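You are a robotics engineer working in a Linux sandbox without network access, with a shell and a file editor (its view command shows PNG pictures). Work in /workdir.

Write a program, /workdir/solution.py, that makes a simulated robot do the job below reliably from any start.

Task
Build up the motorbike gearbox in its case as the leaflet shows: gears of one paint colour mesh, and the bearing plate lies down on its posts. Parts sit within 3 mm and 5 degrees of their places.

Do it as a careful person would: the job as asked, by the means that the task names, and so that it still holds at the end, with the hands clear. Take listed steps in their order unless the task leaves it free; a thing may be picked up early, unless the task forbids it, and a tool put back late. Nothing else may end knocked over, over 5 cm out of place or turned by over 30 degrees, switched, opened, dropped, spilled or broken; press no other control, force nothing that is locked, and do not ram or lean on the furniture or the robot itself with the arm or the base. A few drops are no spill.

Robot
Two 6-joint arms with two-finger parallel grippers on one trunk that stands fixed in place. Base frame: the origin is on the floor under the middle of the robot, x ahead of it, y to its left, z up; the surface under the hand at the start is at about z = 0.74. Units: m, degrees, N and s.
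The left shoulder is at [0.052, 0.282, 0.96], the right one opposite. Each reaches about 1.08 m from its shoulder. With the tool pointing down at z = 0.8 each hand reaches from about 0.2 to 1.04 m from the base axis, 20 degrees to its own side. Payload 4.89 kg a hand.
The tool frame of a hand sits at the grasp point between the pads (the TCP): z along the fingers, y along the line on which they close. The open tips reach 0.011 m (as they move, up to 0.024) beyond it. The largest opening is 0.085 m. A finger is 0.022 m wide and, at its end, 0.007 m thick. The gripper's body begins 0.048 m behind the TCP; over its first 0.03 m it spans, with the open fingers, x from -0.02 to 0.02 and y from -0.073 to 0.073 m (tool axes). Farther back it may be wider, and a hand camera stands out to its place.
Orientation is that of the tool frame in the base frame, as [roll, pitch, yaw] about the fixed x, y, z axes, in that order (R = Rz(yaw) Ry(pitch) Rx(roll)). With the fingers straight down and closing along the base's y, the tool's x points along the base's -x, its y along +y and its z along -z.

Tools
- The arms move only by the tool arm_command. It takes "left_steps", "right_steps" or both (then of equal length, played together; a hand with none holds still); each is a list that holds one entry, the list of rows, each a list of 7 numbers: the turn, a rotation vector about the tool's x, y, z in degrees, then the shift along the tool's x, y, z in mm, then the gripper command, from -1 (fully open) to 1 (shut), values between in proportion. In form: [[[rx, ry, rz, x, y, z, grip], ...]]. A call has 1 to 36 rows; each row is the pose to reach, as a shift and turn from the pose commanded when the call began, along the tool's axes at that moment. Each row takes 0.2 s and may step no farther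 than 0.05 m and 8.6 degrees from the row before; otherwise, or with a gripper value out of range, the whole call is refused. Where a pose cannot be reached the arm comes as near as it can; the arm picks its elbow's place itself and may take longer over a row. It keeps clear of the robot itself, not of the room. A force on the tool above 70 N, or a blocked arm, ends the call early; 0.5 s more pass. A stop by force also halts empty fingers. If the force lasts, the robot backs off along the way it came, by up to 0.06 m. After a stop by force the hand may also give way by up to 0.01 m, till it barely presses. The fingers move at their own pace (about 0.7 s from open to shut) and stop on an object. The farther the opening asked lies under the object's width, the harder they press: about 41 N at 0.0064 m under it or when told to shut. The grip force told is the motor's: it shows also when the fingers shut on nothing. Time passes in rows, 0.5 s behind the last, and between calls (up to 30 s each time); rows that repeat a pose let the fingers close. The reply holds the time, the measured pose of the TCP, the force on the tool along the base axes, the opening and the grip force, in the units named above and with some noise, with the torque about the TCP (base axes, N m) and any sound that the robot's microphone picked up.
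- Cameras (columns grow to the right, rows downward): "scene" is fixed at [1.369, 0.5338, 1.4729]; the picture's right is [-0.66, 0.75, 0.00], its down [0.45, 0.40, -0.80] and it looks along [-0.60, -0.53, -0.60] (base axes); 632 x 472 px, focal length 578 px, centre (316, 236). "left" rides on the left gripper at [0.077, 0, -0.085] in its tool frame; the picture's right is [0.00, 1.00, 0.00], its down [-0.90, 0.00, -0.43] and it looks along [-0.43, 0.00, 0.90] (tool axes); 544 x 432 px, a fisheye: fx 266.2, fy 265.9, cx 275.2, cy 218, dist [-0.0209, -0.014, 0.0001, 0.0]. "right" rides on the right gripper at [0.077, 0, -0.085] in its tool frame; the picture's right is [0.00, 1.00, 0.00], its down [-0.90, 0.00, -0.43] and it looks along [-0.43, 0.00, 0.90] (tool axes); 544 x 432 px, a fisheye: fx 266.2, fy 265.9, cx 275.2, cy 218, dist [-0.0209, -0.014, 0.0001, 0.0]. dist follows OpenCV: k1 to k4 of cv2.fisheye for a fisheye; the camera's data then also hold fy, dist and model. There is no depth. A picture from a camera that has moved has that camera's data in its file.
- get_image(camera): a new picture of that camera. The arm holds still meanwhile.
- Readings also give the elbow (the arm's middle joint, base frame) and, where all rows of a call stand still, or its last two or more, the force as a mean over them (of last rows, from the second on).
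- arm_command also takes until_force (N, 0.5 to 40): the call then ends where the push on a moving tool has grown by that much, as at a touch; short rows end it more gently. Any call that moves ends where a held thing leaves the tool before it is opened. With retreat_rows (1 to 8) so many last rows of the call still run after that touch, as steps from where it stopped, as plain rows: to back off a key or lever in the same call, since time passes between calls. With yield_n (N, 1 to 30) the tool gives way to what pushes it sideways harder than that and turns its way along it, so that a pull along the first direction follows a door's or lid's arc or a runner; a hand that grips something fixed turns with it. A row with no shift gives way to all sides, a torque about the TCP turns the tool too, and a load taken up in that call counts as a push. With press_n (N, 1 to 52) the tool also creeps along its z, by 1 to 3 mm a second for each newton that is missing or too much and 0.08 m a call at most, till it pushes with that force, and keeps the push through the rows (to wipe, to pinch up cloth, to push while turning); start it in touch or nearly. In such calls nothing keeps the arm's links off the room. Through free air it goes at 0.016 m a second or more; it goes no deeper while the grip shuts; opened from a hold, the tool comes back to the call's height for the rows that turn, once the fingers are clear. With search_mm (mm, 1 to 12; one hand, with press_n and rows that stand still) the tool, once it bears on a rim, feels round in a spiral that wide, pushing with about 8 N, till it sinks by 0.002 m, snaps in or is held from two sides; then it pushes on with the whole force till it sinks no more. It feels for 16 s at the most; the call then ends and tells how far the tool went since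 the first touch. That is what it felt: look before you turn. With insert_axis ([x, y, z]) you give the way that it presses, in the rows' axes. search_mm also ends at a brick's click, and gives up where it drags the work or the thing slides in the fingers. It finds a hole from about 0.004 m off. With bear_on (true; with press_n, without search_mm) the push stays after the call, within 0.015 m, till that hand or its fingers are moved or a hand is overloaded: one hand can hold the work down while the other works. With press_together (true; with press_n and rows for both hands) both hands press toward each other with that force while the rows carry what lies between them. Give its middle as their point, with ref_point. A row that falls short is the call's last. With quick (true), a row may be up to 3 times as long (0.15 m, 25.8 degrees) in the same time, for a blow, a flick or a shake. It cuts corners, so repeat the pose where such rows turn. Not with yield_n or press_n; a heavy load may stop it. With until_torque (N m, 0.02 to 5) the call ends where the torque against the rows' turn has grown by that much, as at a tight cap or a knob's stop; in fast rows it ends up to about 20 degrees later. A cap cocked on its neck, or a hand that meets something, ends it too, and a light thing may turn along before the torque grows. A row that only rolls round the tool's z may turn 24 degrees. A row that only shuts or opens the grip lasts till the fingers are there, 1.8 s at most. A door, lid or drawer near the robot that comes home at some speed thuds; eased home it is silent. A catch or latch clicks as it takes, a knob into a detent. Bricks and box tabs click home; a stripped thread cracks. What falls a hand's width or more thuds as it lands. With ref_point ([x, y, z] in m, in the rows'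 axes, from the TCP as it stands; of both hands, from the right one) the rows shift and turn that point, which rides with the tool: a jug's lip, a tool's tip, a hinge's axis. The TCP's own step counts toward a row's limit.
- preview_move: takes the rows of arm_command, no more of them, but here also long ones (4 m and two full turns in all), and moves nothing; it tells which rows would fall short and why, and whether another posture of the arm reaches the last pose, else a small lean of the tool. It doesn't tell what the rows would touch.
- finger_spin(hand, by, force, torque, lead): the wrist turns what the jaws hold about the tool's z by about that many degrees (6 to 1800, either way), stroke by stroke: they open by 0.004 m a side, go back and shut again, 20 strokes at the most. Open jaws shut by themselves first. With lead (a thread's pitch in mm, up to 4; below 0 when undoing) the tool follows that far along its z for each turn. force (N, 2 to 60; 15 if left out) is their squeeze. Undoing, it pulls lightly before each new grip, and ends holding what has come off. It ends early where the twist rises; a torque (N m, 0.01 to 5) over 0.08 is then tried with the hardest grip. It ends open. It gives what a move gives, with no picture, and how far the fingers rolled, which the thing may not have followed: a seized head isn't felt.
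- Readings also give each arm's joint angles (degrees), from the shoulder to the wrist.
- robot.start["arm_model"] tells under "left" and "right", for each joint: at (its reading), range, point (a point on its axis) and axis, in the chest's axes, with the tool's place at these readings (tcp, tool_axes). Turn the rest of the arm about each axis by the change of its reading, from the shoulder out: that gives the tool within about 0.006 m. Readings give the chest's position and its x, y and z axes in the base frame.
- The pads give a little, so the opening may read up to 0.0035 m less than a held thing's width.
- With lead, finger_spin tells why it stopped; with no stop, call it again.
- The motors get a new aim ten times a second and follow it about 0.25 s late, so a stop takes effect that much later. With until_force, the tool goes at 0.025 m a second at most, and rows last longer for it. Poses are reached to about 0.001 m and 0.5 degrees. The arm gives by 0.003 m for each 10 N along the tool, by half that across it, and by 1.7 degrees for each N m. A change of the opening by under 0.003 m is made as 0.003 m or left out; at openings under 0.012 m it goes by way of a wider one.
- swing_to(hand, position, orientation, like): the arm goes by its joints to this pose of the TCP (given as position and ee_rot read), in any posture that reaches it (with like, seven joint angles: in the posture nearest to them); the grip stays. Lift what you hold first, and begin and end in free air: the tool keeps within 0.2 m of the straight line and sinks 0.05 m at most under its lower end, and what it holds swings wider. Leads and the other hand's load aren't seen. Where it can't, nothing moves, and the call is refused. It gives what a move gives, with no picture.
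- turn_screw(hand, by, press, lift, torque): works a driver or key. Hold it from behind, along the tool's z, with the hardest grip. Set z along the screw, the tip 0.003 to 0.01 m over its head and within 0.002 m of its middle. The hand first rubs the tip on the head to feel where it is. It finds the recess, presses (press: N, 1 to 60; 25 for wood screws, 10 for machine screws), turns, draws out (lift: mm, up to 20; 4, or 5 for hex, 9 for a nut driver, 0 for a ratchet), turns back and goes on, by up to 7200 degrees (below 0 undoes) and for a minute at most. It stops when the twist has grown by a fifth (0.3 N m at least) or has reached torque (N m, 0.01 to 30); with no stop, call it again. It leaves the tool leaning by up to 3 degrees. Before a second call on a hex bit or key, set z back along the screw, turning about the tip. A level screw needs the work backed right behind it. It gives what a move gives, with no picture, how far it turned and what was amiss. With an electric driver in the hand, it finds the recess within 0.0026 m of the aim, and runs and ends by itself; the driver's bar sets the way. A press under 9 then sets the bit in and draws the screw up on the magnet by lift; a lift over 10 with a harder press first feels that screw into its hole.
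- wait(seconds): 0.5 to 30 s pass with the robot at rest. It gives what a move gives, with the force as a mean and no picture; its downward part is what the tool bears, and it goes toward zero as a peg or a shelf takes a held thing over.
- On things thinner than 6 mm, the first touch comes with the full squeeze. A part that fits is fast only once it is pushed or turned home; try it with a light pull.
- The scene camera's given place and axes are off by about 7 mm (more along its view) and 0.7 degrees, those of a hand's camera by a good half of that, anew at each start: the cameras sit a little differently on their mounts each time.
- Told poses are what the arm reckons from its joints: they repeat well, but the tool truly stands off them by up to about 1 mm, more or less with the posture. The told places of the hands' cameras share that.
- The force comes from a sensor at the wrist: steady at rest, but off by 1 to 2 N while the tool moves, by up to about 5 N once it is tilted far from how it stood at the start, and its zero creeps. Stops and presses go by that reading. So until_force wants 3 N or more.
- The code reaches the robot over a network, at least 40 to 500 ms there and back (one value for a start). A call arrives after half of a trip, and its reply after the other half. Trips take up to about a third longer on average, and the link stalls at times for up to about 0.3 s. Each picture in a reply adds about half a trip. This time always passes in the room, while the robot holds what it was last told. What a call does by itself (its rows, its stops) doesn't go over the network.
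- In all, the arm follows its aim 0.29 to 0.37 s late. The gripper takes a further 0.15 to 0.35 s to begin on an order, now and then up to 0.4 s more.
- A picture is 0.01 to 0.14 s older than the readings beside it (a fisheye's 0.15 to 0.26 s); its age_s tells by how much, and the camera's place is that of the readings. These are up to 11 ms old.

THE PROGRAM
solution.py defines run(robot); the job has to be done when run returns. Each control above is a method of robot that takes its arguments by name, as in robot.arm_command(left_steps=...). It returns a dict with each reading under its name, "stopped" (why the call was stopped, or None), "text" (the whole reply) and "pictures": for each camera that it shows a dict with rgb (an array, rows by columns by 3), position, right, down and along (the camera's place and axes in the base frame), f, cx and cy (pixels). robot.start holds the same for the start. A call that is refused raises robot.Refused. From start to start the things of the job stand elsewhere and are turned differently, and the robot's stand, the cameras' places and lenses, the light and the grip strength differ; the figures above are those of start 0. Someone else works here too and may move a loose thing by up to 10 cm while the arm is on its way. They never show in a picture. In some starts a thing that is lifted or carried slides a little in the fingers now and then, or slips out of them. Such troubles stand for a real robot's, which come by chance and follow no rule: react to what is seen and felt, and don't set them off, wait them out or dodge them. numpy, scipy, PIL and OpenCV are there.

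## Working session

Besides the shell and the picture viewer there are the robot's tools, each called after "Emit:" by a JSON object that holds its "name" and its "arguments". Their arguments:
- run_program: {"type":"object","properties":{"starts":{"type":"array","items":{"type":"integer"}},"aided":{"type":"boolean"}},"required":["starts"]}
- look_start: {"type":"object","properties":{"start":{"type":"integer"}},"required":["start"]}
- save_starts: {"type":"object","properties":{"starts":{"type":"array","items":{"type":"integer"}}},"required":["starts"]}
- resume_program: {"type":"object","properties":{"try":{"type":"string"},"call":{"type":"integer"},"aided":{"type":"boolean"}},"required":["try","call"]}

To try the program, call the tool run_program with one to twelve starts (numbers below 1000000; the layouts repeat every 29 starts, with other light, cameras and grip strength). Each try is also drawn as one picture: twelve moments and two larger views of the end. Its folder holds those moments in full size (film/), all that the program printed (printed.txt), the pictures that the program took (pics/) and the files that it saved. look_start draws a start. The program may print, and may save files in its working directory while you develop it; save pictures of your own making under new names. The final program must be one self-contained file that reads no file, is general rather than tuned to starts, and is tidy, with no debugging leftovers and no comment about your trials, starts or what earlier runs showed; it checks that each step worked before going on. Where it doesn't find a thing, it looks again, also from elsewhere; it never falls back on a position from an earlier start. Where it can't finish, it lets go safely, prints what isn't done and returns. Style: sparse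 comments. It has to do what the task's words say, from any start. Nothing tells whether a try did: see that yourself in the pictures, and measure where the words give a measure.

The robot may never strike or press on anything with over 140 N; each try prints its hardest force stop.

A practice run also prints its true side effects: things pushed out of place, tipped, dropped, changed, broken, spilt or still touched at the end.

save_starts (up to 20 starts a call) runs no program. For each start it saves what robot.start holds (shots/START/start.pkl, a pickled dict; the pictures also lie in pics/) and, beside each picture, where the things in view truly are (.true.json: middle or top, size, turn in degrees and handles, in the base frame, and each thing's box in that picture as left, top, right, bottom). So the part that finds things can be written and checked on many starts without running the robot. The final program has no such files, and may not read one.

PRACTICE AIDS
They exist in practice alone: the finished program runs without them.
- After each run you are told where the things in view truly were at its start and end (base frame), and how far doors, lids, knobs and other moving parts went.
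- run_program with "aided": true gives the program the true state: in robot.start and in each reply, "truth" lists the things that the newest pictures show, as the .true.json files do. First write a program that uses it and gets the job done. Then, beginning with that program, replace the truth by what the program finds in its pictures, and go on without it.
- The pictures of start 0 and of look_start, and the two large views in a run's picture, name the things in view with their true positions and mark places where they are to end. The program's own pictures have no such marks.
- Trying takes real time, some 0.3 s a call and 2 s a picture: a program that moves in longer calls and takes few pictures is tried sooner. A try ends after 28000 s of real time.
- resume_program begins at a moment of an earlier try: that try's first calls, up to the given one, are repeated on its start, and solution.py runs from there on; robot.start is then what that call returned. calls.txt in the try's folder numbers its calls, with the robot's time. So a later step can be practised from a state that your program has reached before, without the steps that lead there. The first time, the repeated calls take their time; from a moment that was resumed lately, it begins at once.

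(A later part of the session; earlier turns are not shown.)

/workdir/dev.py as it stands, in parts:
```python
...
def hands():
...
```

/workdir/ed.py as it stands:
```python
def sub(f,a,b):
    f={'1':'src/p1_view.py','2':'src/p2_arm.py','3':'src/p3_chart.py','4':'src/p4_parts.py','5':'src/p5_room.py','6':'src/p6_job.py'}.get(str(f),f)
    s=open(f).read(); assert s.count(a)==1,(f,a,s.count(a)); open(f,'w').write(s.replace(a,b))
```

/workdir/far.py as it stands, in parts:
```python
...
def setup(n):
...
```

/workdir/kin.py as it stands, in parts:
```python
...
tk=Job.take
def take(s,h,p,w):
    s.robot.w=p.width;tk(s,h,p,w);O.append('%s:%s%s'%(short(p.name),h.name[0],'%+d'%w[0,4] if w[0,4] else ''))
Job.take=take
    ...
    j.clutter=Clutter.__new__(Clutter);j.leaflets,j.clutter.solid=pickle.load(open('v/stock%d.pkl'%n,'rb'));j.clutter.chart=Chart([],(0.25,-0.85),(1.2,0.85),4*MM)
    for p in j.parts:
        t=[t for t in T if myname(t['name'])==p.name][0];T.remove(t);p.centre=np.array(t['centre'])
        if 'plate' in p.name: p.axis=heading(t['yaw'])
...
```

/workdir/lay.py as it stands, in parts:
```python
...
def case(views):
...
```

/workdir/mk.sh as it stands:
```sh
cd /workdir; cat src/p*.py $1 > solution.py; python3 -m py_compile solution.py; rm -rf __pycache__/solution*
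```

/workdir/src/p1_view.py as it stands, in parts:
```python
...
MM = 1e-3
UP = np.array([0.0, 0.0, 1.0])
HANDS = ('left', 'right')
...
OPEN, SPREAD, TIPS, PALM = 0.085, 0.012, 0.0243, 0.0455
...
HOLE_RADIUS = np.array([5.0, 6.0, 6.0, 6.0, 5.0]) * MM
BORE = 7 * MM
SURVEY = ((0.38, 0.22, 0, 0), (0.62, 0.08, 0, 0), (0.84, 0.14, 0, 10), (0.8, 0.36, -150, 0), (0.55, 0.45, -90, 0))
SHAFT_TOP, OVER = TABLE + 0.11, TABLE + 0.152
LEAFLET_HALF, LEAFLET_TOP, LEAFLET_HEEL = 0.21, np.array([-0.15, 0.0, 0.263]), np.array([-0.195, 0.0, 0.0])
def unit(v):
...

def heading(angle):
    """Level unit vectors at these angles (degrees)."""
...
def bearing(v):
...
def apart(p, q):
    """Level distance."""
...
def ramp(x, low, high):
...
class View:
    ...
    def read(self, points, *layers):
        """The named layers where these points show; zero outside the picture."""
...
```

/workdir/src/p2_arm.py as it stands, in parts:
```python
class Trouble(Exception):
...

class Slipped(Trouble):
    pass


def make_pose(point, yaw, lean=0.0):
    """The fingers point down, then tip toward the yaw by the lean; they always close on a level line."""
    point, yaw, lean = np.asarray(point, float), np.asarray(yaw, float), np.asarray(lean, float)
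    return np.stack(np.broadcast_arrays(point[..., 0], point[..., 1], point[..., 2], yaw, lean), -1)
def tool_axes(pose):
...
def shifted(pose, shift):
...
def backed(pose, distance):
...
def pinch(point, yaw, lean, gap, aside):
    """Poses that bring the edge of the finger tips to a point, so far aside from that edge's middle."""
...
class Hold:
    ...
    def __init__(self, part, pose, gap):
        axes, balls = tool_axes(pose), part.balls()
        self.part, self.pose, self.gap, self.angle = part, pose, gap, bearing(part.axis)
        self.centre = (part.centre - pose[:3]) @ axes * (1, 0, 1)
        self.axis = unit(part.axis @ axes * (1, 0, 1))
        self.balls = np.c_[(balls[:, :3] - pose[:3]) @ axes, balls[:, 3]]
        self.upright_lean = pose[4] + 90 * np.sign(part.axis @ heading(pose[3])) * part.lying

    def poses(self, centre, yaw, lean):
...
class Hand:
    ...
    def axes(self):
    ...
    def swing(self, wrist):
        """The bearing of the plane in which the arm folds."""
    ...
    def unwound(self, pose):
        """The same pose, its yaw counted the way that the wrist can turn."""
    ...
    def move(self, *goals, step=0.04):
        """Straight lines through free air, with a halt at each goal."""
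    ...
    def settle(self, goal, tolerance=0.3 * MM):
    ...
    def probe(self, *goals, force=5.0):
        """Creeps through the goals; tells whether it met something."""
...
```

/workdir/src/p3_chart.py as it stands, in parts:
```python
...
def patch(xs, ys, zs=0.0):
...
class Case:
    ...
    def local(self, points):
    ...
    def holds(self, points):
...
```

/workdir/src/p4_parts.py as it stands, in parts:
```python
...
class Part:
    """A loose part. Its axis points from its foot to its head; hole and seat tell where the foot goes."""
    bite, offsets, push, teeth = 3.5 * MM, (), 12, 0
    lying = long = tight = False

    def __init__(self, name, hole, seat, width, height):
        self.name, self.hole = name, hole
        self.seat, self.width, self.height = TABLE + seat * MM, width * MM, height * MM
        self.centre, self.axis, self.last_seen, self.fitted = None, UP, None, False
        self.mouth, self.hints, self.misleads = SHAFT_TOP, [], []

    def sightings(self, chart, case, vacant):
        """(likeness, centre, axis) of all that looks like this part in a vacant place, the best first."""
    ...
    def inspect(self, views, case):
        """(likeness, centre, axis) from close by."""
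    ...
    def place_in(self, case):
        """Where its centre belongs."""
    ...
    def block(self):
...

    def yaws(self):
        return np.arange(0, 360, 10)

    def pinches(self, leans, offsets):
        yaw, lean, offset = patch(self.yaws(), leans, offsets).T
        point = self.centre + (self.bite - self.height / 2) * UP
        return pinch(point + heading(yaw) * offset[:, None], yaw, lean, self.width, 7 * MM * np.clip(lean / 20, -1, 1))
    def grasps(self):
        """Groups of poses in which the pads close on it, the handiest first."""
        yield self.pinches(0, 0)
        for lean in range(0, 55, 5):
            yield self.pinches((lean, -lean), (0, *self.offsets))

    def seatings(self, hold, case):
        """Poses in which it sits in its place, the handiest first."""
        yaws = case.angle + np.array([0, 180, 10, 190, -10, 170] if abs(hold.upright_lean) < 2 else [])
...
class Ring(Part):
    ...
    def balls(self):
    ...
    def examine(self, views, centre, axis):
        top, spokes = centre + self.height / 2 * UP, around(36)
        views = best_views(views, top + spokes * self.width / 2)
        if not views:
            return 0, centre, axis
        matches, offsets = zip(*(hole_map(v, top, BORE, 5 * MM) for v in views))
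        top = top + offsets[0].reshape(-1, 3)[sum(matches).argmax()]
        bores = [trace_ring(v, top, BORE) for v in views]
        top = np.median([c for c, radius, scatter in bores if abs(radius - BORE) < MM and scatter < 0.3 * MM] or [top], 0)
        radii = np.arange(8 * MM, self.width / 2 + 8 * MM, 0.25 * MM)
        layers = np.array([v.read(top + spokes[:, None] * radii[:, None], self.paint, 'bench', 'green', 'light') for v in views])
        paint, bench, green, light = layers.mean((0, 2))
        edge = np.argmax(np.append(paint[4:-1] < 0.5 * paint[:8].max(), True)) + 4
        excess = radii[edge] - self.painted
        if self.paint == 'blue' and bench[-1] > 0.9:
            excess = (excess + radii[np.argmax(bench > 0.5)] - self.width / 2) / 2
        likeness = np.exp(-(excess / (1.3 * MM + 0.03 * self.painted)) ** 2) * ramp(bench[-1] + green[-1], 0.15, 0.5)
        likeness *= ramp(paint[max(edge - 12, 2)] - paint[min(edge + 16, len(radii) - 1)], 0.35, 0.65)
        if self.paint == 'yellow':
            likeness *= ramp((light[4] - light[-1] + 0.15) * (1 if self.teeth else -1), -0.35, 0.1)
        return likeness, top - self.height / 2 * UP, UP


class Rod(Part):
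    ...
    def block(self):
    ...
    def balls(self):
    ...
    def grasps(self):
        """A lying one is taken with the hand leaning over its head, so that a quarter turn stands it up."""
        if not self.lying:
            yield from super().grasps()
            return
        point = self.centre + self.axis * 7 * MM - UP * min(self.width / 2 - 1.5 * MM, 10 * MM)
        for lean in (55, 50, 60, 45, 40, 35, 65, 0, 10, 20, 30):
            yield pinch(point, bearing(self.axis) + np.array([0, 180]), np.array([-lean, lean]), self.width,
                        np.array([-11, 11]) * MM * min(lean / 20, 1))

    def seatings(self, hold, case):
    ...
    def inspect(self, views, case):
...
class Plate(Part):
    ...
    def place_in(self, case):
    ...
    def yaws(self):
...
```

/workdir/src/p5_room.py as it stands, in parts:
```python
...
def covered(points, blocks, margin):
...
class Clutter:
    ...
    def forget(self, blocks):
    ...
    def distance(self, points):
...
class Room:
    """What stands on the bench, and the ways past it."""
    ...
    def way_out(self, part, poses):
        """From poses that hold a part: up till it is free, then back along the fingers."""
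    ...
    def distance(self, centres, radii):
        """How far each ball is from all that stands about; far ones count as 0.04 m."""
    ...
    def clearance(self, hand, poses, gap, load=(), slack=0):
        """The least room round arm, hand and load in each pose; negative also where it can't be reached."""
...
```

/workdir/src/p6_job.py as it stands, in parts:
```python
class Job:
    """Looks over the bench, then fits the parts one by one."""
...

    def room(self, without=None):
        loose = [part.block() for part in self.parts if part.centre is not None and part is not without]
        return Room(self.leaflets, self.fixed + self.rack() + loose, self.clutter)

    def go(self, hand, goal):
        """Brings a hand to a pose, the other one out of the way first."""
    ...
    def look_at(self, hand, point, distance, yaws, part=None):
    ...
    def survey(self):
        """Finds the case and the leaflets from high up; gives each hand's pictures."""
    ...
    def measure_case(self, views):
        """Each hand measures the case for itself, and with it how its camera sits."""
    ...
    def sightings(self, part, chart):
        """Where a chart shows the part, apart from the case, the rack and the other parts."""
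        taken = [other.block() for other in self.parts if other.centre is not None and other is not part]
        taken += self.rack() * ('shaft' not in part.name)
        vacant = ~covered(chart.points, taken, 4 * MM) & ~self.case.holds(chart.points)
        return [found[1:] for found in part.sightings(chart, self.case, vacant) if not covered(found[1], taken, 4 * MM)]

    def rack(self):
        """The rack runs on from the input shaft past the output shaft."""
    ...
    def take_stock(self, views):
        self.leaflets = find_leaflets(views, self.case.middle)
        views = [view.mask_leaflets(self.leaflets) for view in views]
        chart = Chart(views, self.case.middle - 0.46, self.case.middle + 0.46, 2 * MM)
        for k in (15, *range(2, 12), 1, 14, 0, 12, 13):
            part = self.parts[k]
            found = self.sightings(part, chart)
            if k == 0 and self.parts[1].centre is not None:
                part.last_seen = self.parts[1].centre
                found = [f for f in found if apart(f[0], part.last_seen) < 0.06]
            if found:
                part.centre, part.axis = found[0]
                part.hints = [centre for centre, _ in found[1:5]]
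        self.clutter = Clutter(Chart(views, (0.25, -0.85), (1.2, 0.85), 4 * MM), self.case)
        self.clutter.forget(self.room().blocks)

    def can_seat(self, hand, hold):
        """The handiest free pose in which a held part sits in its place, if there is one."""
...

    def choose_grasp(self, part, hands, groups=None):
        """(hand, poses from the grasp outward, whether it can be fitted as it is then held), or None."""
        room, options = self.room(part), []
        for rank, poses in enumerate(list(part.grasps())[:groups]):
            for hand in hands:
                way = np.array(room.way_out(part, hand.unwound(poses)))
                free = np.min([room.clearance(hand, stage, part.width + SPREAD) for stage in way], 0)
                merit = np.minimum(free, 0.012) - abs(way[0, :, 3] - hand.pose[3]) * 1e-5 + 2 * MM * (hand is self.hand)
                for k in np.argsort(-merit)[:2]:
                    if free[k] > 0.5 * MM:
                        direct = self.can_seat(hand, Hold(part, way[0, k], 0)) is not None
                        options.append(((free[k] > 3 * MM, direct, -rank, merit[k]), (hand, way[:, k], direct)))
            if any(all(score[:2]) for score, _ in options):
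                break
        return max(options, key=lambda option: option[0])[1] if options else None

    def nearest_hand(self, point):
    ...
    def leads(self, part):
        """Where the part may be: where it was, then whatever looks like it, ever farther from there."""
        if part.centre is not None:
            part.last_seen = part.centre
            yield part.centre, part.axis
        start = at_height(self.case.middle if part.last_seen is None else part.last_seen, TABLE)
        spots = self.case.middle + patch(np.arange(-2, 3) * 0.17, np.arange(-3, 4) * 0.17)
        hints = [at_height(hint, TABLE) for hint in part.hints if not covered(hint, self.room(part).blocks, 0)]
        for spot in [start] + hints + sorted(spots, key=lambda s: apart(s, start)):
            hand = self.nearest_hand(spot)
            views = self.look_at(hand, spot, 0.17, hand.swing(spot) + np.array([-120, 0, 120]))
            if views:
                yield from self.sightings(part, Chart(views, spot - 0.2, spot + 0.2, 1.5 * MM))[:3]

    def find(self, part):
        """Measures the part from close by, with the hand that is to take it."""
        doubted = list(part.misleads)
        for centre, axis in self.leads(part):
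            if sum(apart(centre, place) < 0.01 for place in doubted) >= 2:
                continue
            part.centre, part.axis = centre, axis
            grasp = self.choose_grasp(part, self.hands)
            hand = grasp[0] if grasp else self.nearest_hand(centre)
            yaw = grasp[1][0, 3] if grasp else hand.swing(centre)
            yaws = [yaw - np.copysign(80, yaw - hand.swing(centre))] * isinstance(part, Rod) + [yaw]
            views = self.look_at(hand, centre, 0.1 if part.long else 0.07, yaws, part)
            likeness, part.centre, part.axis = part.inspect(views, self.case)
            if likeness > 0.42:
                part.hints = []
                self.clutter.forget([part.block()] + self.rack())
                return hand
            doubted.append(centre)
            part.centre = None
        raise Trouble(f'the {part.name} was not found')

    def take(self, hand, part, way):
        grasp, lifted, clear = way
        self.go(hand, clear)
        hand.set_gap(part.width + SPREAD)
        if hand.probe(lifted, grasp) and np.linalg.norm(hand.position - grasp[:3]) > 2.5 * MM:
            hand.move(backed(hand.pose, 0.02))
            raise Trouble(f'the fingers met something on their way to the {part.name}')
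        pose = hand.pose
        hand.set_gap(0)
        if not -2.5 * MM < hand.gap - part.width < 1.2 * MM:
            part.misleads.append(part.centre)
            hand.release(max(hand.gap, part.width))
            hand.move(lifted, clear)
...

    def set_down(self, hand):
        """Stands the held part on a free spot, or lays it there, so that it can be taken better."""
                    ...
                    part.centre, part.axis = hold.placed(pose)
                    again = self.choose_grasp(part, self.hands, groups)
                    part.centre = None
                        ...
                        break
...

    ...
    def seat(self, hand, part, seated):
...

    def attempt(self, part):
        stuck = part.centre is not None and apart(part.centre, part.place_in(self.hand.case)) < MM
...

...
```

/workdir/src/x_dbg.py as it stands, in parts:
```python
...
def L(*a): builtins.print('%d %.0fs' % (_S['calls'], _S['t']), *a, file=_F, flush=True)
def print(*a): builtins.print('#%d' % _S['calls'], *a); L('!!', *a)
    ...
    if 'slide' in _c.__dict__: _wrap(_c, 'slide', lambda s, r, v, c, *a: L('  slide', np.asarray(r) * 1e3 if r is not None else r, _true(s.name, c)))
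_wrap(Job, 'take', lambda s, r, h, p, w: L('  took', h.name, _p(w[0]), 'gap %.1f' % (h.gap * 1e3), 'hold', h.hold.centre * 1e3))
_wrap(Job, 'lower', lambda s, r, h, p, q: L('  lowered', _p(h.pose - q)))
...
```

```bash
cd /workdir && python3 - <<'E'
from ed import sub
sub(2,'''class Slipped(Trouble):
    pass
''','''class Slipped(Trouble):
    pass


class Missing(Trouble):
    pass
''')
sub(2,'''        axes, balls = tool_axes(pose), part.balls()
        self.part, self.pose, self.gap, self.angle = part, pose, gap, bearing(part.axis)
        self.centre = (part.centre - pose[:3]) @ axes * (1, 0, 1)
        self.axis = unit(part.axis @ axes * (1, 0, 1))
''','''        axes, balls = tool_axes(pose), part.balls()
        if not part.long and part.axis @ axes[:, 2] > 0:
            part.axis = -part.axis
        self.part, self.pose, self.gap, self.angle = part, pose, gap, bearing(part.axis)
        self.centre = (part.centre - pose[:3]) @ axes * (1, 0, 1)
        self.axis = unit(part.axis @ axes * (1, 0, 1))
''')
sub(4,'''    bite, offsets, push, teeth = 3.5 * MM, (), 12, 0
    lying = long = tight = False
''','''    bite, offsets, push, teeth, paint = 3.5 * MM, (), 12, 0, 'steel'
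    lying = long = tight = False
''')
sub(4,"self.centre, self.axis, self.last_seen, self.fitted = None, UP, None, False","self.centre, self.axis, self.last_seen, self.sure, self.fitted = None, UP, None, False, False")
sub(4,'''    def yaws(self):
        return np.arange(0, 360, 10)

    def pinches(self, leans, offsets):
        yaw, lean, offset = patch(self.yaws(), leans, offsets).T
''','''    def yaws(self, step):
        return np.arange(0, 360, step)

    def pinches(self, leans, offsets, step=10):
        yaw, lean, offset = patch(self.yaws(step), leans, offsets).T
''')
sub(4,'''            yield self.pinches((lean, -lean), (0, *self.offsets))
''','''            yield self.pinches((lean, -lean), (0, *self.offsets))
        for short in (3, 6, 8):
            yield self.pinches(np.arange(35, 56, 2.5), -short * MM, 2.5)
''')
sub(4,'''    def yaws(self):
        return bearing''','''    def yaws(self, step):
        return bearing''')
sub(4,'''        point = self.centre + self.axis * 7 * MM - UP * min(self.width / 2 - 1.5 * MM, 10 * MM)
        for lean in (55, 50, 60, 45, 40, 35, 65, 0, 10, 20, 30):
            yield pinch(point, bearing(self.axis) + np.array([0, 180]), np.array([-lean, lean]), self.width,
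                        np.array([-11, 11]) * MM * min(lean / 20, 1))
''','''        head, way, _ = patch([1] if self.long else [1, -1], [1, -1]).T
        points = self.centre + np.outer(head, self.axis) * 7 * MM - UP * min(self.width / 2 - 1.5 * MM, 10 * MM)
        for lean in (55, 50, 60, 45, 40, 35, 65, 0, 10, 20, 30):
            yield pinch(points, bearing(np.outer(-head * way, self.axis)), way * lean, self.width, way * 11 * MM * min(lean / 20, 1))
''')
sub(4,"likeness *= ramp((light[4] - light[-1] + 0.15) * (1 if self.teeth else -1), -0.35, 0.1)","likeness *= np.interp((light[4] - light[-1] + 0.15) * (1 if self.teeth else -1), (-0.15, 0.1), (0.55, 1))")
sub(6,'''        taken = [other.block() for other in self.parts if other.centre is not None and other is not part]
        taken += self''','''        others = [other for other in self.parts if other.centre is not None and other is not part]
        taken = [other.block() for other in others if other.sure or other.paint != part.paint or not self.clutter]
        taken += self''')
sub(6,"patch(np.arange(-2, 3) * 0.17, np.arange(-3, 4) * 0.17)","patch(np.arange(-1.5, 2) * 0.2, np.arange(-2, 3) * 0.21)")
s=open('src/p6_job.py').read();a=s.index('    def find(self');b=s.index('    def take(self')
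s=s[:a]+'''    def find(self, part):
        """Measures the part from close by, with the hand that is to take it."""
        doubted, expected = list(part.misleads), part.centre
        for centre, axis in self.leads(part):
            doubts = sum(apart(centre, place) < 0.01 for place in doubted)
            if doubts > 1:
                continue
            part.centre, part.axis = centre, axis
            grasp = self.choose_grasp(part, self.hands)
            hand = grasp[0] if grasp else self.nearest_hand(centre)
            yaw = grasp[1][0, 3] if grasp else hand.swing(centre)
            turns = np.arange(isinstance(part, Rod) + doubts, -1, -1) * np.copysign(80, hand.swing(centre) - yaw)
            views = self.look_at(hand, centre, 0.1 if part.long else 0.07, yaw + turns, part)
            likeness, part.centre, part.axis = part.inspect(views, self.case)
            if likeness > 0.33:
                for other in self.parts:
                    if other is not part and not other.fitted and other.centre is not None and covered(other.centre, [part.block()], 0):
                        other.centre, other.last_seen, other.sure = None, expected, False
                part.hints, part.sure = [], True
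                self.clutter.forget([part.block()] + self.rack())
                return hand
            doubted.append(centre)
            part.centre = None
        raise Missing(f'the {part.name} was not found')

'''+s[b:]
a=s.index('    def attempt(self')
s=s[:a]+'''    def draw_in(self, ring):
        """Hooks the foot of the drum into the bore of a ring that is out of reach, and draws it nearer."""
        drum = self.parts[DRUM]
        hand = self.pick_up(drum)
        hold, room = hand.hold, self.room(ring)
        yaw, tilt, _ = patch(np.arange(-90, 90, 5), (20, 25, 30, 35, 40)).T
        foot = ring.centre + (ring.height / 2 - 1.5 * MM) * UP + 2 * MM * heading(yaw)
        poses = hand.unwound(hold.poses(backed(make_pose(foot, yaw, tilt), drum.height / 2)[:, :3], yaw, hold.upright_lean + tilt))
        for turn in (0, 25, -25, 50, -50):
            pull = 0.05 * heading(bearing(hand.base - ring.centre) + turn)
            free = np.min([room.clearance(hand, shifted(poses, share * pull), drum.width, hold.balls) for share in (0, 0.5, 1)], 0)
            if free.max() > 8 * MM and room.distance(np.linspace(ring.centre, ring.centre + pull), ring.width / 2).min() > 5 * MM:
                pose = poses[np.argmax(np.minimum(free, 0.015) - tilt * 1e-4)]
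                self.go(hand, shifted(pose, 0.025 * UP))
                hand.settle(shifted(pose, 0.012 * UP))
                hand.probe(pose, force=3.5)
                hand.probe(shifted(hand.pose, pull), force=8)
                ring.centre = ring.centre + pull
                return hand.move(shifted(hand.pose, 0.025 * UP), step=0.01)
        raise Trouble(f'the {ring.name} is out of reach')

    def pick_up(self, part):
        stuck = part.centre is not None and apart(part.centre, part.place_in(self.hand.case)) < MM
        hand = self.hand if stuck else self.find(part)
        grasp = self.choose_grasp(part, [hand]) or self.choose_grasp(part, self.hands)
        if grasp is None:
            if isinstance(part, Ring) and not self.case.holds(part.centre):
                self.draw_in(part)
            raise Trouble(f'the {part.name} could not be taken where it was')
        self.take(*grasp[:2], part)
        return grasp[0]

    def fit(self, part):
        for _ in range(12):
            try:
                if self.hand.hold:
                    self.set_down(self.hand)
                hand = self.pick_up(part)
                seated = self.can_seat(hand, hand.hold)
                if seated is not None:
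                    return self.seat(hand, part, seated)
            except Missing:
                raise
            except (Trouble, self.robot.Refused) as trouble:
                print(f'{trouble}; trying again')
        raise Trouble(f'the {part.name} could not be fitted')

    def build(self):
        views = self.survey()
        self.measure_case(views)
        self.take_stock(sum(views.values(), []))
        for k in (DRUM, 1, 0):
            self.find(self.parts[k])
        self.rack_block = self.rack()
        for part in self.parts:
            self.fit(part)

    def finish(self):
        if self.hand.hold:
            self.set_down(self.hand)
        self.go(self.hand, self.hand.rest)


def run(robot):
    job = Job(robot)
    for stage in (job.build, job.finish):
        try:
            stage()
        except (Trouble, robot.Refused) as trouble:
            print(f'Stopped: {trouble}.')
    left = [part.name for part in job.parts if not part.fitted]
    print(f'Not fitted: {", ".join(left)}.' if left else 'The gearbox is built up.')
'''
open('src/p6_job.py','w').write(s)
sub(6,"def take(self, hand, part, way):","def take(self, hand, way, part):")
sub(6,"for k in (15, *range(2, 12), 1, 14, 0, 12, 13):","for k in (PLATE, *range(2, 12), 1, 0, DRUM, 12, 13):")
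sub(1,"BORE = 7 * MM\n","BORE = 7 * MM\nDRUM, PLATE = 14, 15\n")
sub('src/x_dbg.py',"lambda s, r, h, p, w: L('  took'","lambda s, r, h, w, p: L('  took'")
sub('kin.py',"def take(s,h,p,w):\n    s.robot.w=p.width;tk(s,h,p,w)","def take(s,h,w,p):\n    s.robot.w=p.width;tk(s,h,w,p)")
E
python3 kin.py | uniq; python3 t6.py
```

```text
4 290 3s insh:r oush:r whouge:l whinge:l yeouge:l yeinge:l reouge:l reinge:l blinge:l blouge:l thco:r thco:r cado:r cado:r sedr:l sedr:r+50 bepl:r
5 334 8s insh:l oush:l whouge:l whinge:l yeouge:r yeinge:l+15 yeinge:l reouge:r+42 reouge:r reinge:r blinge:r blouge:r+25 blouge:r thco:l+10 thco:l thco:l cado:l cado:l-5 cado:l sedr:l bepl:l
the thrust collar could not be taken where it was; trying again
11 354 7s insh:r oush:l whouge:r whinge:r+25 whinge:r yeouge:r+10 yeouge:r yeinge:r+25 yeinge:r reouge:r+20 reouge:r reinge:r blinge:r blouge:r sedr:r thco:r+30 thco:r thco:l cado:r cado:r sedr:r bepl:l
the case dowel could not be taken where it was; trying again
the case dowel could not be fitted
18 324 11s insh:l oush:l whouge:r whinge:r yeouge:r yeinge:r+15 yeinge:r reouge:r+35 reouge:r reinge:r blinge:r blouge:r+5 blouge:r thco:l thco:r+5 thco:r cado:r sedr:r bepl:l
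21 339 6s insh:r oush:r whouge:r whinge:r yeouge:r-10 yeouge:r yeinge:r reouge:r+15 reouge:r reinge:r blinge:r blouge:r thco:r thco:r cado:l cado:r cado:l+52 cado:r sedr:r+5 bepl:l bepl:r
28 310 4s insh:l oush:l whouge:r whinge:r+5 whinge:r yeouge:r yeinge:r reouge:r reinge:r blinge:r blouge:r thco:r thco:l+25 thco:l cado:r cado:r sedr:r sedr:l-55 bepl:l
4 19s 3 3 
5 17s 3 3 cado 273.0 [ 0.681 -0.31   0.753]
11 18s 3 3 
18 18s 3 3 
21 18s 3 3 
28 18s 3 3 
```

```bash
cd /workdir && cat > far3.py <<'E'
from far import *
j=setup(18);p=[p for p in j.parts if p.lying][0];print(p.centre,p.axis,j.case.local(p.centre),j.case.angle,p.hole)
for q in j.parts[:12]: q.centre=q.place_in(j.case)
R=j.room(p)
for P in p.grasps():
    h=j.hands[1];P=h.unwound(P);print(P[:,3:].round().tolist(),*[(R.clearance(h,S,p.width+SPREAD)*1e3).round() for S in R.way_out(p,P)])
E
python3 far3.py
```

```text
[ 0.872 -0.074  0.745] [-0.999 -0.035  0.   ] [-0.008 -0.084  0.005] 91.57161494841105 0
[[2.0, 55.0], [182.0, 55.0], [182.0, -55.0], [2.0, -55.0]] [  -29. -1000. -1000. -1000.] [  -29. -1000. -1000. -1000.] [  -25. -1000. -1000. -1000.]
[[2.0, 50.0], [182.0, 50.0], [182.0, -50.0], [2.0, -50.0]] [  -26. -1000. -1000. -1000.] [  -25. -1000. -1000. -1000.] [  -17. -1000. -1000. -1000.]
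[[2.0, 60.0], [182.0, 60.0], [182.0, -60.0], [2.0, -60.0]] [  -33. -1000. -1000. -1000.] [  -31. -1000. -1000. -1000.] [  -44. -1000. -1000. -1000.]
[[2.0, 45.0], [182.0, 45.0], [182.0, -45.0], [2.0, -45.0]] [  -20. -1000. -1000. -1000.] [  -20. -1000. -1000. -1000.] [  -15. -1000. -1000. -1000.]
[[2.0, 40.0], [182.0, 40.0], [182.0, -40.0], [2.0, -40.0]] [  -16. -1000. -1000. -1000.] [  -14. -1000. -1000. -1000.] [  -13. -1000. -1000. -1000.]
[[2.0, 35.0], [182.0, 35.0], [182.0, -35.0], [2.0, -35.0]] [   -9. -1000. -1000. -1000.] [   -7. -1000. -1000. -1000.] [   -6. -1000. -1000. -1000.]
[[2.0, 65.0], [182.0, 65.0], [182.0, -65.0], [2.0, -65.0]] [  -48. -1000. -1000. -1000.] [  -45. -1000. -1000. -1000.] [  -48. -1000. -1000. -1000.]
[[2.0, 0.0], [182.0, 0.0], [182.0, -0.0], [2.0, -0.0]] [   -6. -1000. -1000.    -6.] [    2. -1000. -1000.     2.] [   21. -1000. -1000.    32.]
[[2.0, 10.0], [182.0, 10.0], [182.0, -10.0], [2.0, -10.0]] [   -7. -1000. -1000. -1000.] [   -5. -1000. -1000. -1000.] [   20. -1000. -1000. -1000.]
[[2.0, 20.0], [182.0, 20.0], [182.0, -20.0], [2.0, -20.0]] [   -9. -1000. -1000. -1000.] [   -2. -1000. -1000. -1000.] [   20. -1000. -1000. -1000.]
[[2.0, 30.0], [182.0, 30.0], [182.0, -30.0], [2.0, -30.0]] [   -2. -1000. -1000. -1000.] [    1. -1000. -1000. -1000.] [    2. -1000. -1000. -1000.]
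```

```bash
cd /workdir && python3 - <<'E'
from ed import sub
sub(6,'''    def room(self, without=None):
        loose = [part.block() for part in self.parts if part.centre is not None and part is not without]
        return Room(self.leaflets, self.fixed + self.rack() + loose, self.clutter)
''','''    def room(self, without=None, later=False):
        """The bench as it is, or as it will be later, when it is the turn of the part left out."""
        before = self.parts[:self.parts.index(without)] if later else []
        blocks = [part.block() for part in self.parts if part.centre is not None and part not in (without, *before)]
        blocks += [block(*[part.place_in(self.case)] * 2, part.width / 2, part.seat + part.height) for part in before]
        return Room(self.leaflets, self.fixed + self.rack() + blocks, self.clutter)
''')
sub(6,"def choose_grasp(self, part, hands, groups=None):","def choose_grasp(self, part, hands, groups=None, later=False):")
sub(6,"room, options = self.room(part), []","room, options = self.room(part, later), []")
sub(6,"again = self.choose_grasp(part, self.hands, groups)","again = self.choose_grasp(part, self.hands, groups, later=True)")
sub(6,'''        self.rack_block = self.rack()
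''','''        self.rack_block = self.rack()
        self.move_aside()
''')
sub(6,'''    def fit(self, part):
''','''    def move_aside(self):
        """Moves those parts that could no longer be taken once the case is filled."""
        for part in self.parts:
            if part.centre is not None and not self.choose_grasp(part, self.hands, later=True) and self.choose_grasp(part, self.hands):
                self.persist(lambda: self.set_down(self.pick_up(part)) or True, f'the {part.name} could not be moved')

    def fit(self, part):
''')
s=open('src/p6_job.py').read();a=s.index('    def fit(self');b=s.index('    def build(self')
s=s[:a]+'''    def fit(self, part):
        hand = self.pick_up(part)
        seated = self.can_seat(hand, hand.hold)
        if seated is not None:
            self.seat(hand, part, seated)
        return part.fitted

    def persist(self, step, part):
        """Repeats a step, each time with empty fingers, till it tells that it is done."""
        for _ in range(12):
            try:
                if self.hand.hold:
                    self.set_down(self.hand)
                if step(part):
                    return
            except Missing:
                raise
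            except (Trouble, self.robot.Refused) as trouble:
                print(f'Trying again: {trouble}.')
        raise Trouble(f'too many tries with the {part.name}')

'''+s[b:]
a=s.index('    def move_aside(self');b=s.index('    def fit(self')
s=s[:a]+'''    def move_aside(self, part):
        """Moves a part that could no longer be taken once the case is filled."""
        if part.centre is None or self.choose_grasp(part, self.hands, later=True) or not self.choose_grasp(part, self.hands):
            return True
        self.set_down(self.pick_up(part))
        return False

'''+s[b:]
s=s.replace('''        self.move_aside()
        for part in self.parts:
            self.fit(part)
''','''        for step in (self.move_aside, self.fit):
            for part in self.parts:
                self.persist(step, part)
''')
open('src/p6_job.py','w').write(s)
sub('kin.py',"    for p in j.parts:\n        try: j.fit(p)","    for f,p in [(f,p) for f in (j.move_aside,j.fit) for p in j.parts]:\n        try: j.persist(f,p)")
E
python3 kin.py | uniq; sh mk.sh src/x_dbg.py
```

```text
4 290 3s insh:r oush:r whouge:l whinge:l yeouge:l yeinge:l reouge:l reinge:l blinge:l blouge:l thco:r thco:r cado:r cado:r sedr:l sedr:r+50 bepl:r
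5 334 11s insh:l oush:l whouge:l whinge:l yeouge:r yeinge:l+15 yeinge:l reouge:r+42 reouge:r reinge:r blinge:r blouge:r+25 blouge:r thco:l+10 thco:l thco:l cado:l cado:l-5 cado:l sedr:l bepl:l
Trying again: the thrust collar could not be taken where it was.
11 354 9s insh:r oush:l whouge:r whinge:r+25 whinge:r yeouge:r+10 yeouge:r yeinge:r+25 yeinge:r reouge:r+20 reouge:r reinge:r blinge:r blouge:r sedr:r thco:r+30 thco:r thco:l cado:r cado:r sedr:r bepl:l
18 346 10s cado:r insh:r oush:r whouge:r whinge:r yeouge:r yeinge:r+15 yeinge:r reouge:r+35 reouge:r reinge:r blinge:r blouge:r+5 blouge:r thco:l thco:r+5 thco:r cado:r+45 cado:r cado:r sedr:r bepl:l
21 339 8s insh:r oush:r whouge:r whinge:r yeouge:r-10 yeouge:r yeinge:r reouge:r+15 reouge:r reinge:r blinge:r blouge:r thco:r thco:r cado:l cado:r cado:l+52 cado:r sedr:r+5 bepl:l bepl:r
28 310 5s insh:l oush:l whouge:r whinge:r+5 whinge:r yeouge:r yeinge:r reouge:r reinge:r blinge:r blouge:r thco:r thco:l+25 thco:l cado:r cado:r sedr:r sedr:l-55 bepl:l
```

Emit:
{"name": "run_program", "arguments": {"starts": [0,1], "aided": true}}

```text
start 0: the program ran to its end; ended at 1398 s after 523 calls; force stops 0; side effects: none; picture: runs/018_start0/film.png
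truly, at the start (base frame, m): input shaft middle [0.61, 0.133, 0.795], turned 82.0 degrees; output shaft middle [0.664, 0.125, 0.795], turned 82.0 degrees; selector drum middle [0.921, 0.174, 0.789], turned -124.0 degrees; first input gear middle [0.545, -0.251, 0.746], turned -178.0 degrees; first output gear middle [0.925, -0.139, 0.746], turned 167.0 degrees; second input gear middle [0.697, -0.306, 0.746], turned 141.0 degrees; second output gear middle [0.588, -0.018, 0.746], turned -135.0 degrees; third input gear middle [0.476, -0.354, 0.746], turned -78.0 degrees; third output gear middle [0.58, -0.141, 0.746], turned 57.0 degrees; fourth input gear middle [0.879, 0.021, 0.746], turned 153.0 degrees; fourth output gear middle [0.754, -0.227, 0.746], turned 151.0 degrees; thrust collar middle [0.777, -0.027, 0.745], turned -24.0 degrees; case dowel middle [0.865, -0.056, 0.753], turned 180.0 degrees; thrust collar middle [0.802, -0.088, 0.745], turned -178.0 degrees; case dowel middle [0.784, -0.143, 0.753], turned -119.0 degrees; bearing plate middle [0.782, 0.272, 0.745], turned 20.0 degrees
truly, at the end (base frame, m): input shaft middle [0.69, -0.075, 0.801], turned 168.0 degrees; output shaft middle [0.693, -0.034, 0.801], turned 77.0 degrees; selector drum middle [0.921, 0.174, 0.789], turned -124.0 degrees; first input gear middle [0.689, -0.075, 0.783], turned 178.0 degrees; first output gear middle [0.693, -0.033, 0.783], turned -107.0 degrees; second input gear middle [0.69, -0.075, 0.794], turned 137.0 degrees; second output gear middle [0.693, -0.034, 0.795], turned -168.0 degrees; third input gear middle [0.689, -0.075, 0.806], turned 14.0 degrees; third output gear middle [0.693, -0.034, 0.806], turned 91.0 degrees; fourth input gear middle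 [0.891, 0.015, 0.746], turned 149.0 degrees; fourth output gear middle [0.754, -0.227, 0.746], turned 151.0 degrees; thrust collar middle [0.777, -0.027, 0.745], turned -24.0 degrees; case dowel middle [0.865, -0.056, 0.753], turned 180.0 degrees; thrust collar middle [0.802, -0.088, 0.745], turned -178.0 degrees; case dowel middle [0.784, -0.143, 0.753], turned -119.0 degrees; bearing plate middle [0.782, 0.272, 0.745], turned 20.0 degrees
#276 Trying again: the left arm fell short of its aim (out of reach).
#285 Trying again: the fingers met something on their way to the blue input gear.
#297 Trying again: the left arm fell short of its aim (stopped in row 3 (left hand): the arm was blocked (upper arm on something outside); the commanded pose is now the measured one).
#322 Trying again: the left arm fell short of its aim (stopped in row 4 (left hand): the arm was blocked (upper arm on something outside); the commanded pose is now the measured one).
#348 Trying again: the fingers did not close on the blue input gear.
#359 Trying again: the fingers did not close on the blue input gear.
#522 Stopped: the blue input gear was not found.
#523 Not fitted: blue input gear, blue output gear, thrust collar, thrust collar, case dowel, case dowel, selector drum, bearing plate.

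start 1: the program ran to its end; ended at 1441 s after 710 calls; force stops 0; side effects: none; picture: runs/018_start1/film.png
truly, at the start (base frame, m): input shaft middle [0.783, -0.182, 0.795], turned -79.0 degrees; output shaft middle [0.729, -0.192, 0.795], turned -79.0 degrees; selector drum middle [0.75, -0.328, 0.789], turned 114.0 degrees; first input gear middle [0.501, -0.102, 0.746], turned 35.0 degrees; first output gear middle [0.563, 0.152, 0.746], turned 174.0 degrees; second input gear middle [0.536, -0.039, 0.746], turned -58.0 degrees; second output gear middle [0.879, 0.022, 0.746], turned 42.0 degrees; third input gear middle [0.868, 0.276, 0.746], turned 128.0 degrees; third output gear middle [0.614, -0.057, 0.746], turned -164.0 degrees; fourth input gear middle [0.74, 0.25, 0.746], turned -44.0 degrees; fourth output gear middle [0.527, 0.262, 0.746], turned 34.0 degrees; thrust collar middle [0.863, -0.177, 0.745], turned -70.0 degrees; case dowel middle [0.558, -0.291, 0.753], turned -124.0 degrees; thrust collar middle [0.872, -0.051, 0.745], turned 146.0 degrees; case dowel middle [0.619, 0.044, 0.753], turned -25.0 degrees; bearing plate middle [0.781, -0.265, 0.745], turned 6.0 degrees
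truly, at the end (base frame, m): input shaft middle [0.742, -0.011, 0.801], turned 57.0 degrees; output shaft middle [0.746, -0.052, 0.801], turned -84.0 degrees; selector drum middle [0.75, -0.328, 0.789], turned 114.0 degrees; first output gear middle [0.746, -0.053, 0.783], turned -18.0 degrees; second output gear middle [0.746, -0.052, 0.795], turned 40.0 degrees; third input gear middle [0.742, -0.012, 0.806], turned -93.0 degrees; third output gear middle [0.746, -0.052, 0.806], turned -168.0 degrees; fourth input gear middle [0.742, -0.011, 0.818], turned -48.0 degrees; fourth output gear middle [0.746, -0.053, 0.818], turned 30.0 degrees; thrust collar middle [0.742, -0.012, 0.829], turned 73.0 degrees; case dowel middle [0.558, -0.291, 0.753], turned -124.0 degrees; thrust collar middle [0.746, -0.052, 0.829], turned -156.0 degrees; case dowel middle [0.734, 0.066, 0.842], turned -29.0 degrees; bearing plate middle [0.781, -0.265, 0.745], turned 6.0 degrees; distance sleeve middle [0.56, 0.589, 0.745], turned -84.0 degrees; wheel spacer middle [0.567, 0.519, 0.747], turned -84.0 degrees
#217 Trying again: the fingers did not close on the white output gear.
#315 Trying again: the fingers did not close on the yellow input gear.
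#326 Trying again: the fingers did not close on the yellow input gear.
#341 Trying again: the fingers did not close on the yellow input gear.
#352 Trying again: the fingers did not close on the yellow input gear.
#448 Trying again: the red input gear slipped out of the fingers.
#570 Trying again: the thrust collar slipped out of the fingers.
#623 Trying again: the right arm fell short of its aim (out of reach).
#669 Trying again: the case dowel could not be taken where it was.
#673 Trying again: the case dowel could not be taken where it was.
#677 Trying again: the case dowel could not be taken where it was.
#681 Trying again: the case dowel could not be taken where it was.
#685 Trying again: the case dowel could not be taken where it was.
#689 Trying again: the case dowel could not be taken where it was.
#693 Trying again: the case dowel could not be taken where it was.
#697 Trying again: the case dowel could not be taken where it was.
#701 Trying again: the case dowel could not be taken where it was.
#705 Trying again: the case dowel could not be taken where it was.
#709 Trying again: the case dowel could not be taken where it was.
#709 Stopped: too many tries with the case dowel.
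#710 Not fitted: case dowel, case dowel, selector drum, bearing plate.
```

```bash
cd /workdir; tail -n +15 runs/018_start0/dbg.txt | cut -c1-190 | sed 's/\[0.0, 0.0, 1.0\]//'
```

```text
112 288s inspect white output gear 0.90 [ 924.9 -138.8  746. ]  true[ 0.1 -0.2 -0. ] tilt 0 yaw 167.0
117 301s   took right [ 925.  -138.8  762.7   -0.     5. ] gap 59.1 hold [ 1.6  0.  16.7]
121 311s   set down [ 626.5 -249.1  801.9    0.3    5.1]
124 314s inspect white output gear 0.99 [ 631.2 -249.4  746. ]  true[-0.2  0.4  0. ] tilt 0 yaw 167.0
129 327s   took right [ 631.2 -249.4  762.6    0.     0. ] gap 59.1 hold [-0.4  0.  16.4]
131 332s   slide [ 0.3 -0.   0. ] true[-0.   0.   0.2] tilt 0 yaw -107.0
137 346s   lowered [ 0.1 -0.3 -0.9 -0.   0.1]
144 362s   felt 0.1
147 368s inspect white input gear 0.98 [ 545.7 -251.5  746. ]  true[-0.7  0.5 -0. ] tilt 0 yaw -178.0
152 380s   took right [ 545.7 -251.5  767.1   90.     0. ] gap 28.4 hold [ 0.6  0.  20.6]
154 383s   slide [0. 0. 0.] true[-0.6  0.7 -0.7] tilt 0 yaw 178.0
156 390s   lowered [-0.5 -0.1 -0.5 -0.   0. ]
162 404s   felt -0.1
165 410s inspect yellow output gear 0.98 [588.3 -18.1 746. ]  true[-0.3  0.1 -0. ] tilt 0 yaw -135.0
170 422s   took right [588.3 -18.1 763.7 120.    0. ] gap 54.1 hold [ 0.  0. 18.]
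172 425s   slide [0.5 0.5 0. ] true[ 0.3  0.8 -0. ] tilt 0 yaw -169.0
178 438s   lowered [-0.3 -0.3 -0.1 -0.3  0.1]
184 452s   felt -0.2
187 458s inspect yellow input gear 0.88 [ 697.  -306.8  746. ]  true[ 0.   0.8 -0. ] tilt 0 yaw 141.0
192 470s   took right [ 697.  -306.8  766.6   90.     0. ] gap 33.7 hold [ 0.3  0.  21.3]
194 474s   slide [0.2 0.7 0. ] true[0.2 0.7 0. ] tilt 0 yaw 136.0
200 488s   lowered [-0.2 -0.4 -0.6  0.3 -0. ]
210 508s   felt -0.1
213 514s inspect red output gear 0.84 [ 580.8 -141.7  746. ]  true[-0.8  0.7 -0. ] tilt 0 yaw 57.0
218 526s   took right [ 580.8 -141.7  764.6   50.     0. ] gap 48.8 hold [-1.   0.  18.3]
220 530s   slide [0. 0. 0.] true[ 0.1 -0.5 -0.1] tilt 0 yaw 93.0
226 542s   lowered [ 0.5 -0.2 -0.2 -0.1  0. ]
232 555s   felt -0.3
235 563s inspect red input gear 0.90 [ 475.9 -354.1  746. ]  true[ 0.1  0.1 -0. ] tilt 0 yaw -78.0
240 574s   took right [ 476.2 -354.1  766.2   10.    -5. ] gap 38.9 hold [-1.3 -0.  20.2]
244 582s   set down [ 484.1 -337.9  806.2   15.2   -5.5]
249 597s inspect red input gear 0.80 [ 480.2 -338.4  746. ]  true[-0.2 -0.6  0. ] tilt 0 yaw -73.0
254 609s   took left [ 480.2 -338.4  766.1    0.     0. ] gap 38.3 hold [ 0.4 -0.  20.1]
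256 614s   slide [-0.5  0.3  0. ] true[ 0.1 -0.4 -0.3] tilt 0 yaw 14.0
259 621s   lowered [-0.1 -0.1 -0.6 -0.   0.1]
267 638s   felt -1.2
270 644s inspect blue input gear 0.97 [878.9  21.9 746. ]  true[ 0.1 -0.9 -0. ] tilt 0 yaw 153.0
276 659s !! Trying again: the left arm fell short of its aim (out of reach).
281 670s inspect blue input gear 0.97 [881.7  18.1 746. ]  true[-0.7 -0.1 -0. ] tilt 0 yaw 154.0
284 678s     {'until_force': 5.0} [883.5  19.7 797.2] [1.3, 1.0, -0.2] 0.0571 stopped in row 8 (left hand): the arm was blocked (upper arm on something outside); the commanded pose is now th
285 680s !! Trying again: the fingers met something on their way to the blue input gear.
291 695s inspect blue input gear 0.99 [881.4  18.2 746. ]  true[-0.4 -0.2 -0. ] tilt 0 yaw 154.0
297 710s     {} [883.   19.3 790.5] [1.5, 2.3, 0.3] 0.0551 stopped in row 3 (left hand): the arm was blocked (upper arm on something outside); the commanded pose is now the measured one
297 710s !! Trying again: the left arm fell short of its aim (stopped in row 3 (left hand): the arm was blocked (upper arm on something outside); the commanded pose is now the measured one).
316 768s inspect blue input gear 1.00 [886.2  14.9 746. ]  true[-0.2  0.1 -0. ] tilt 0 yaw 152.0
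322 783s     {} [885.6  15.6 785.9] [1.5, 2.2, 0.2] 0.0551 stopped in row 4 (left hand): the arm was blocked (upper arm on something outside); the commanded pose is now the measured one
322 783s !! Trying again: the left arm fell short of its aim (stopped in row 4 (left hand): the arm was blocked (upper arm on something outside); the commanded pose is now the measured one).
342 845s inspect blue input gear 0.47 [ 754.2 -227.6  746. ]  true[136.8 242.6  -0. ] tilt 0 yaw 149.0
348 859s !! Trying again: the fingers did not close on the blue input gear.
353 870s inspect blue input gear 0.47 [ 754.1 -227.6  746. ]  true[136.9 242.6  -0. ] tilt 0 yaw 149.0
359 883s !! Trying again: the fingers did not close on the blue input gear.
522 1391s !! Stopped: the blue input gear was not found.
523 1397s !! Not fitted: blue input gear, blue output gear, thrust collar, thrust collar, case dowel, case dowel, selector drum, bearing plate.
523 1397s end; real 821 s, cpu 42
```

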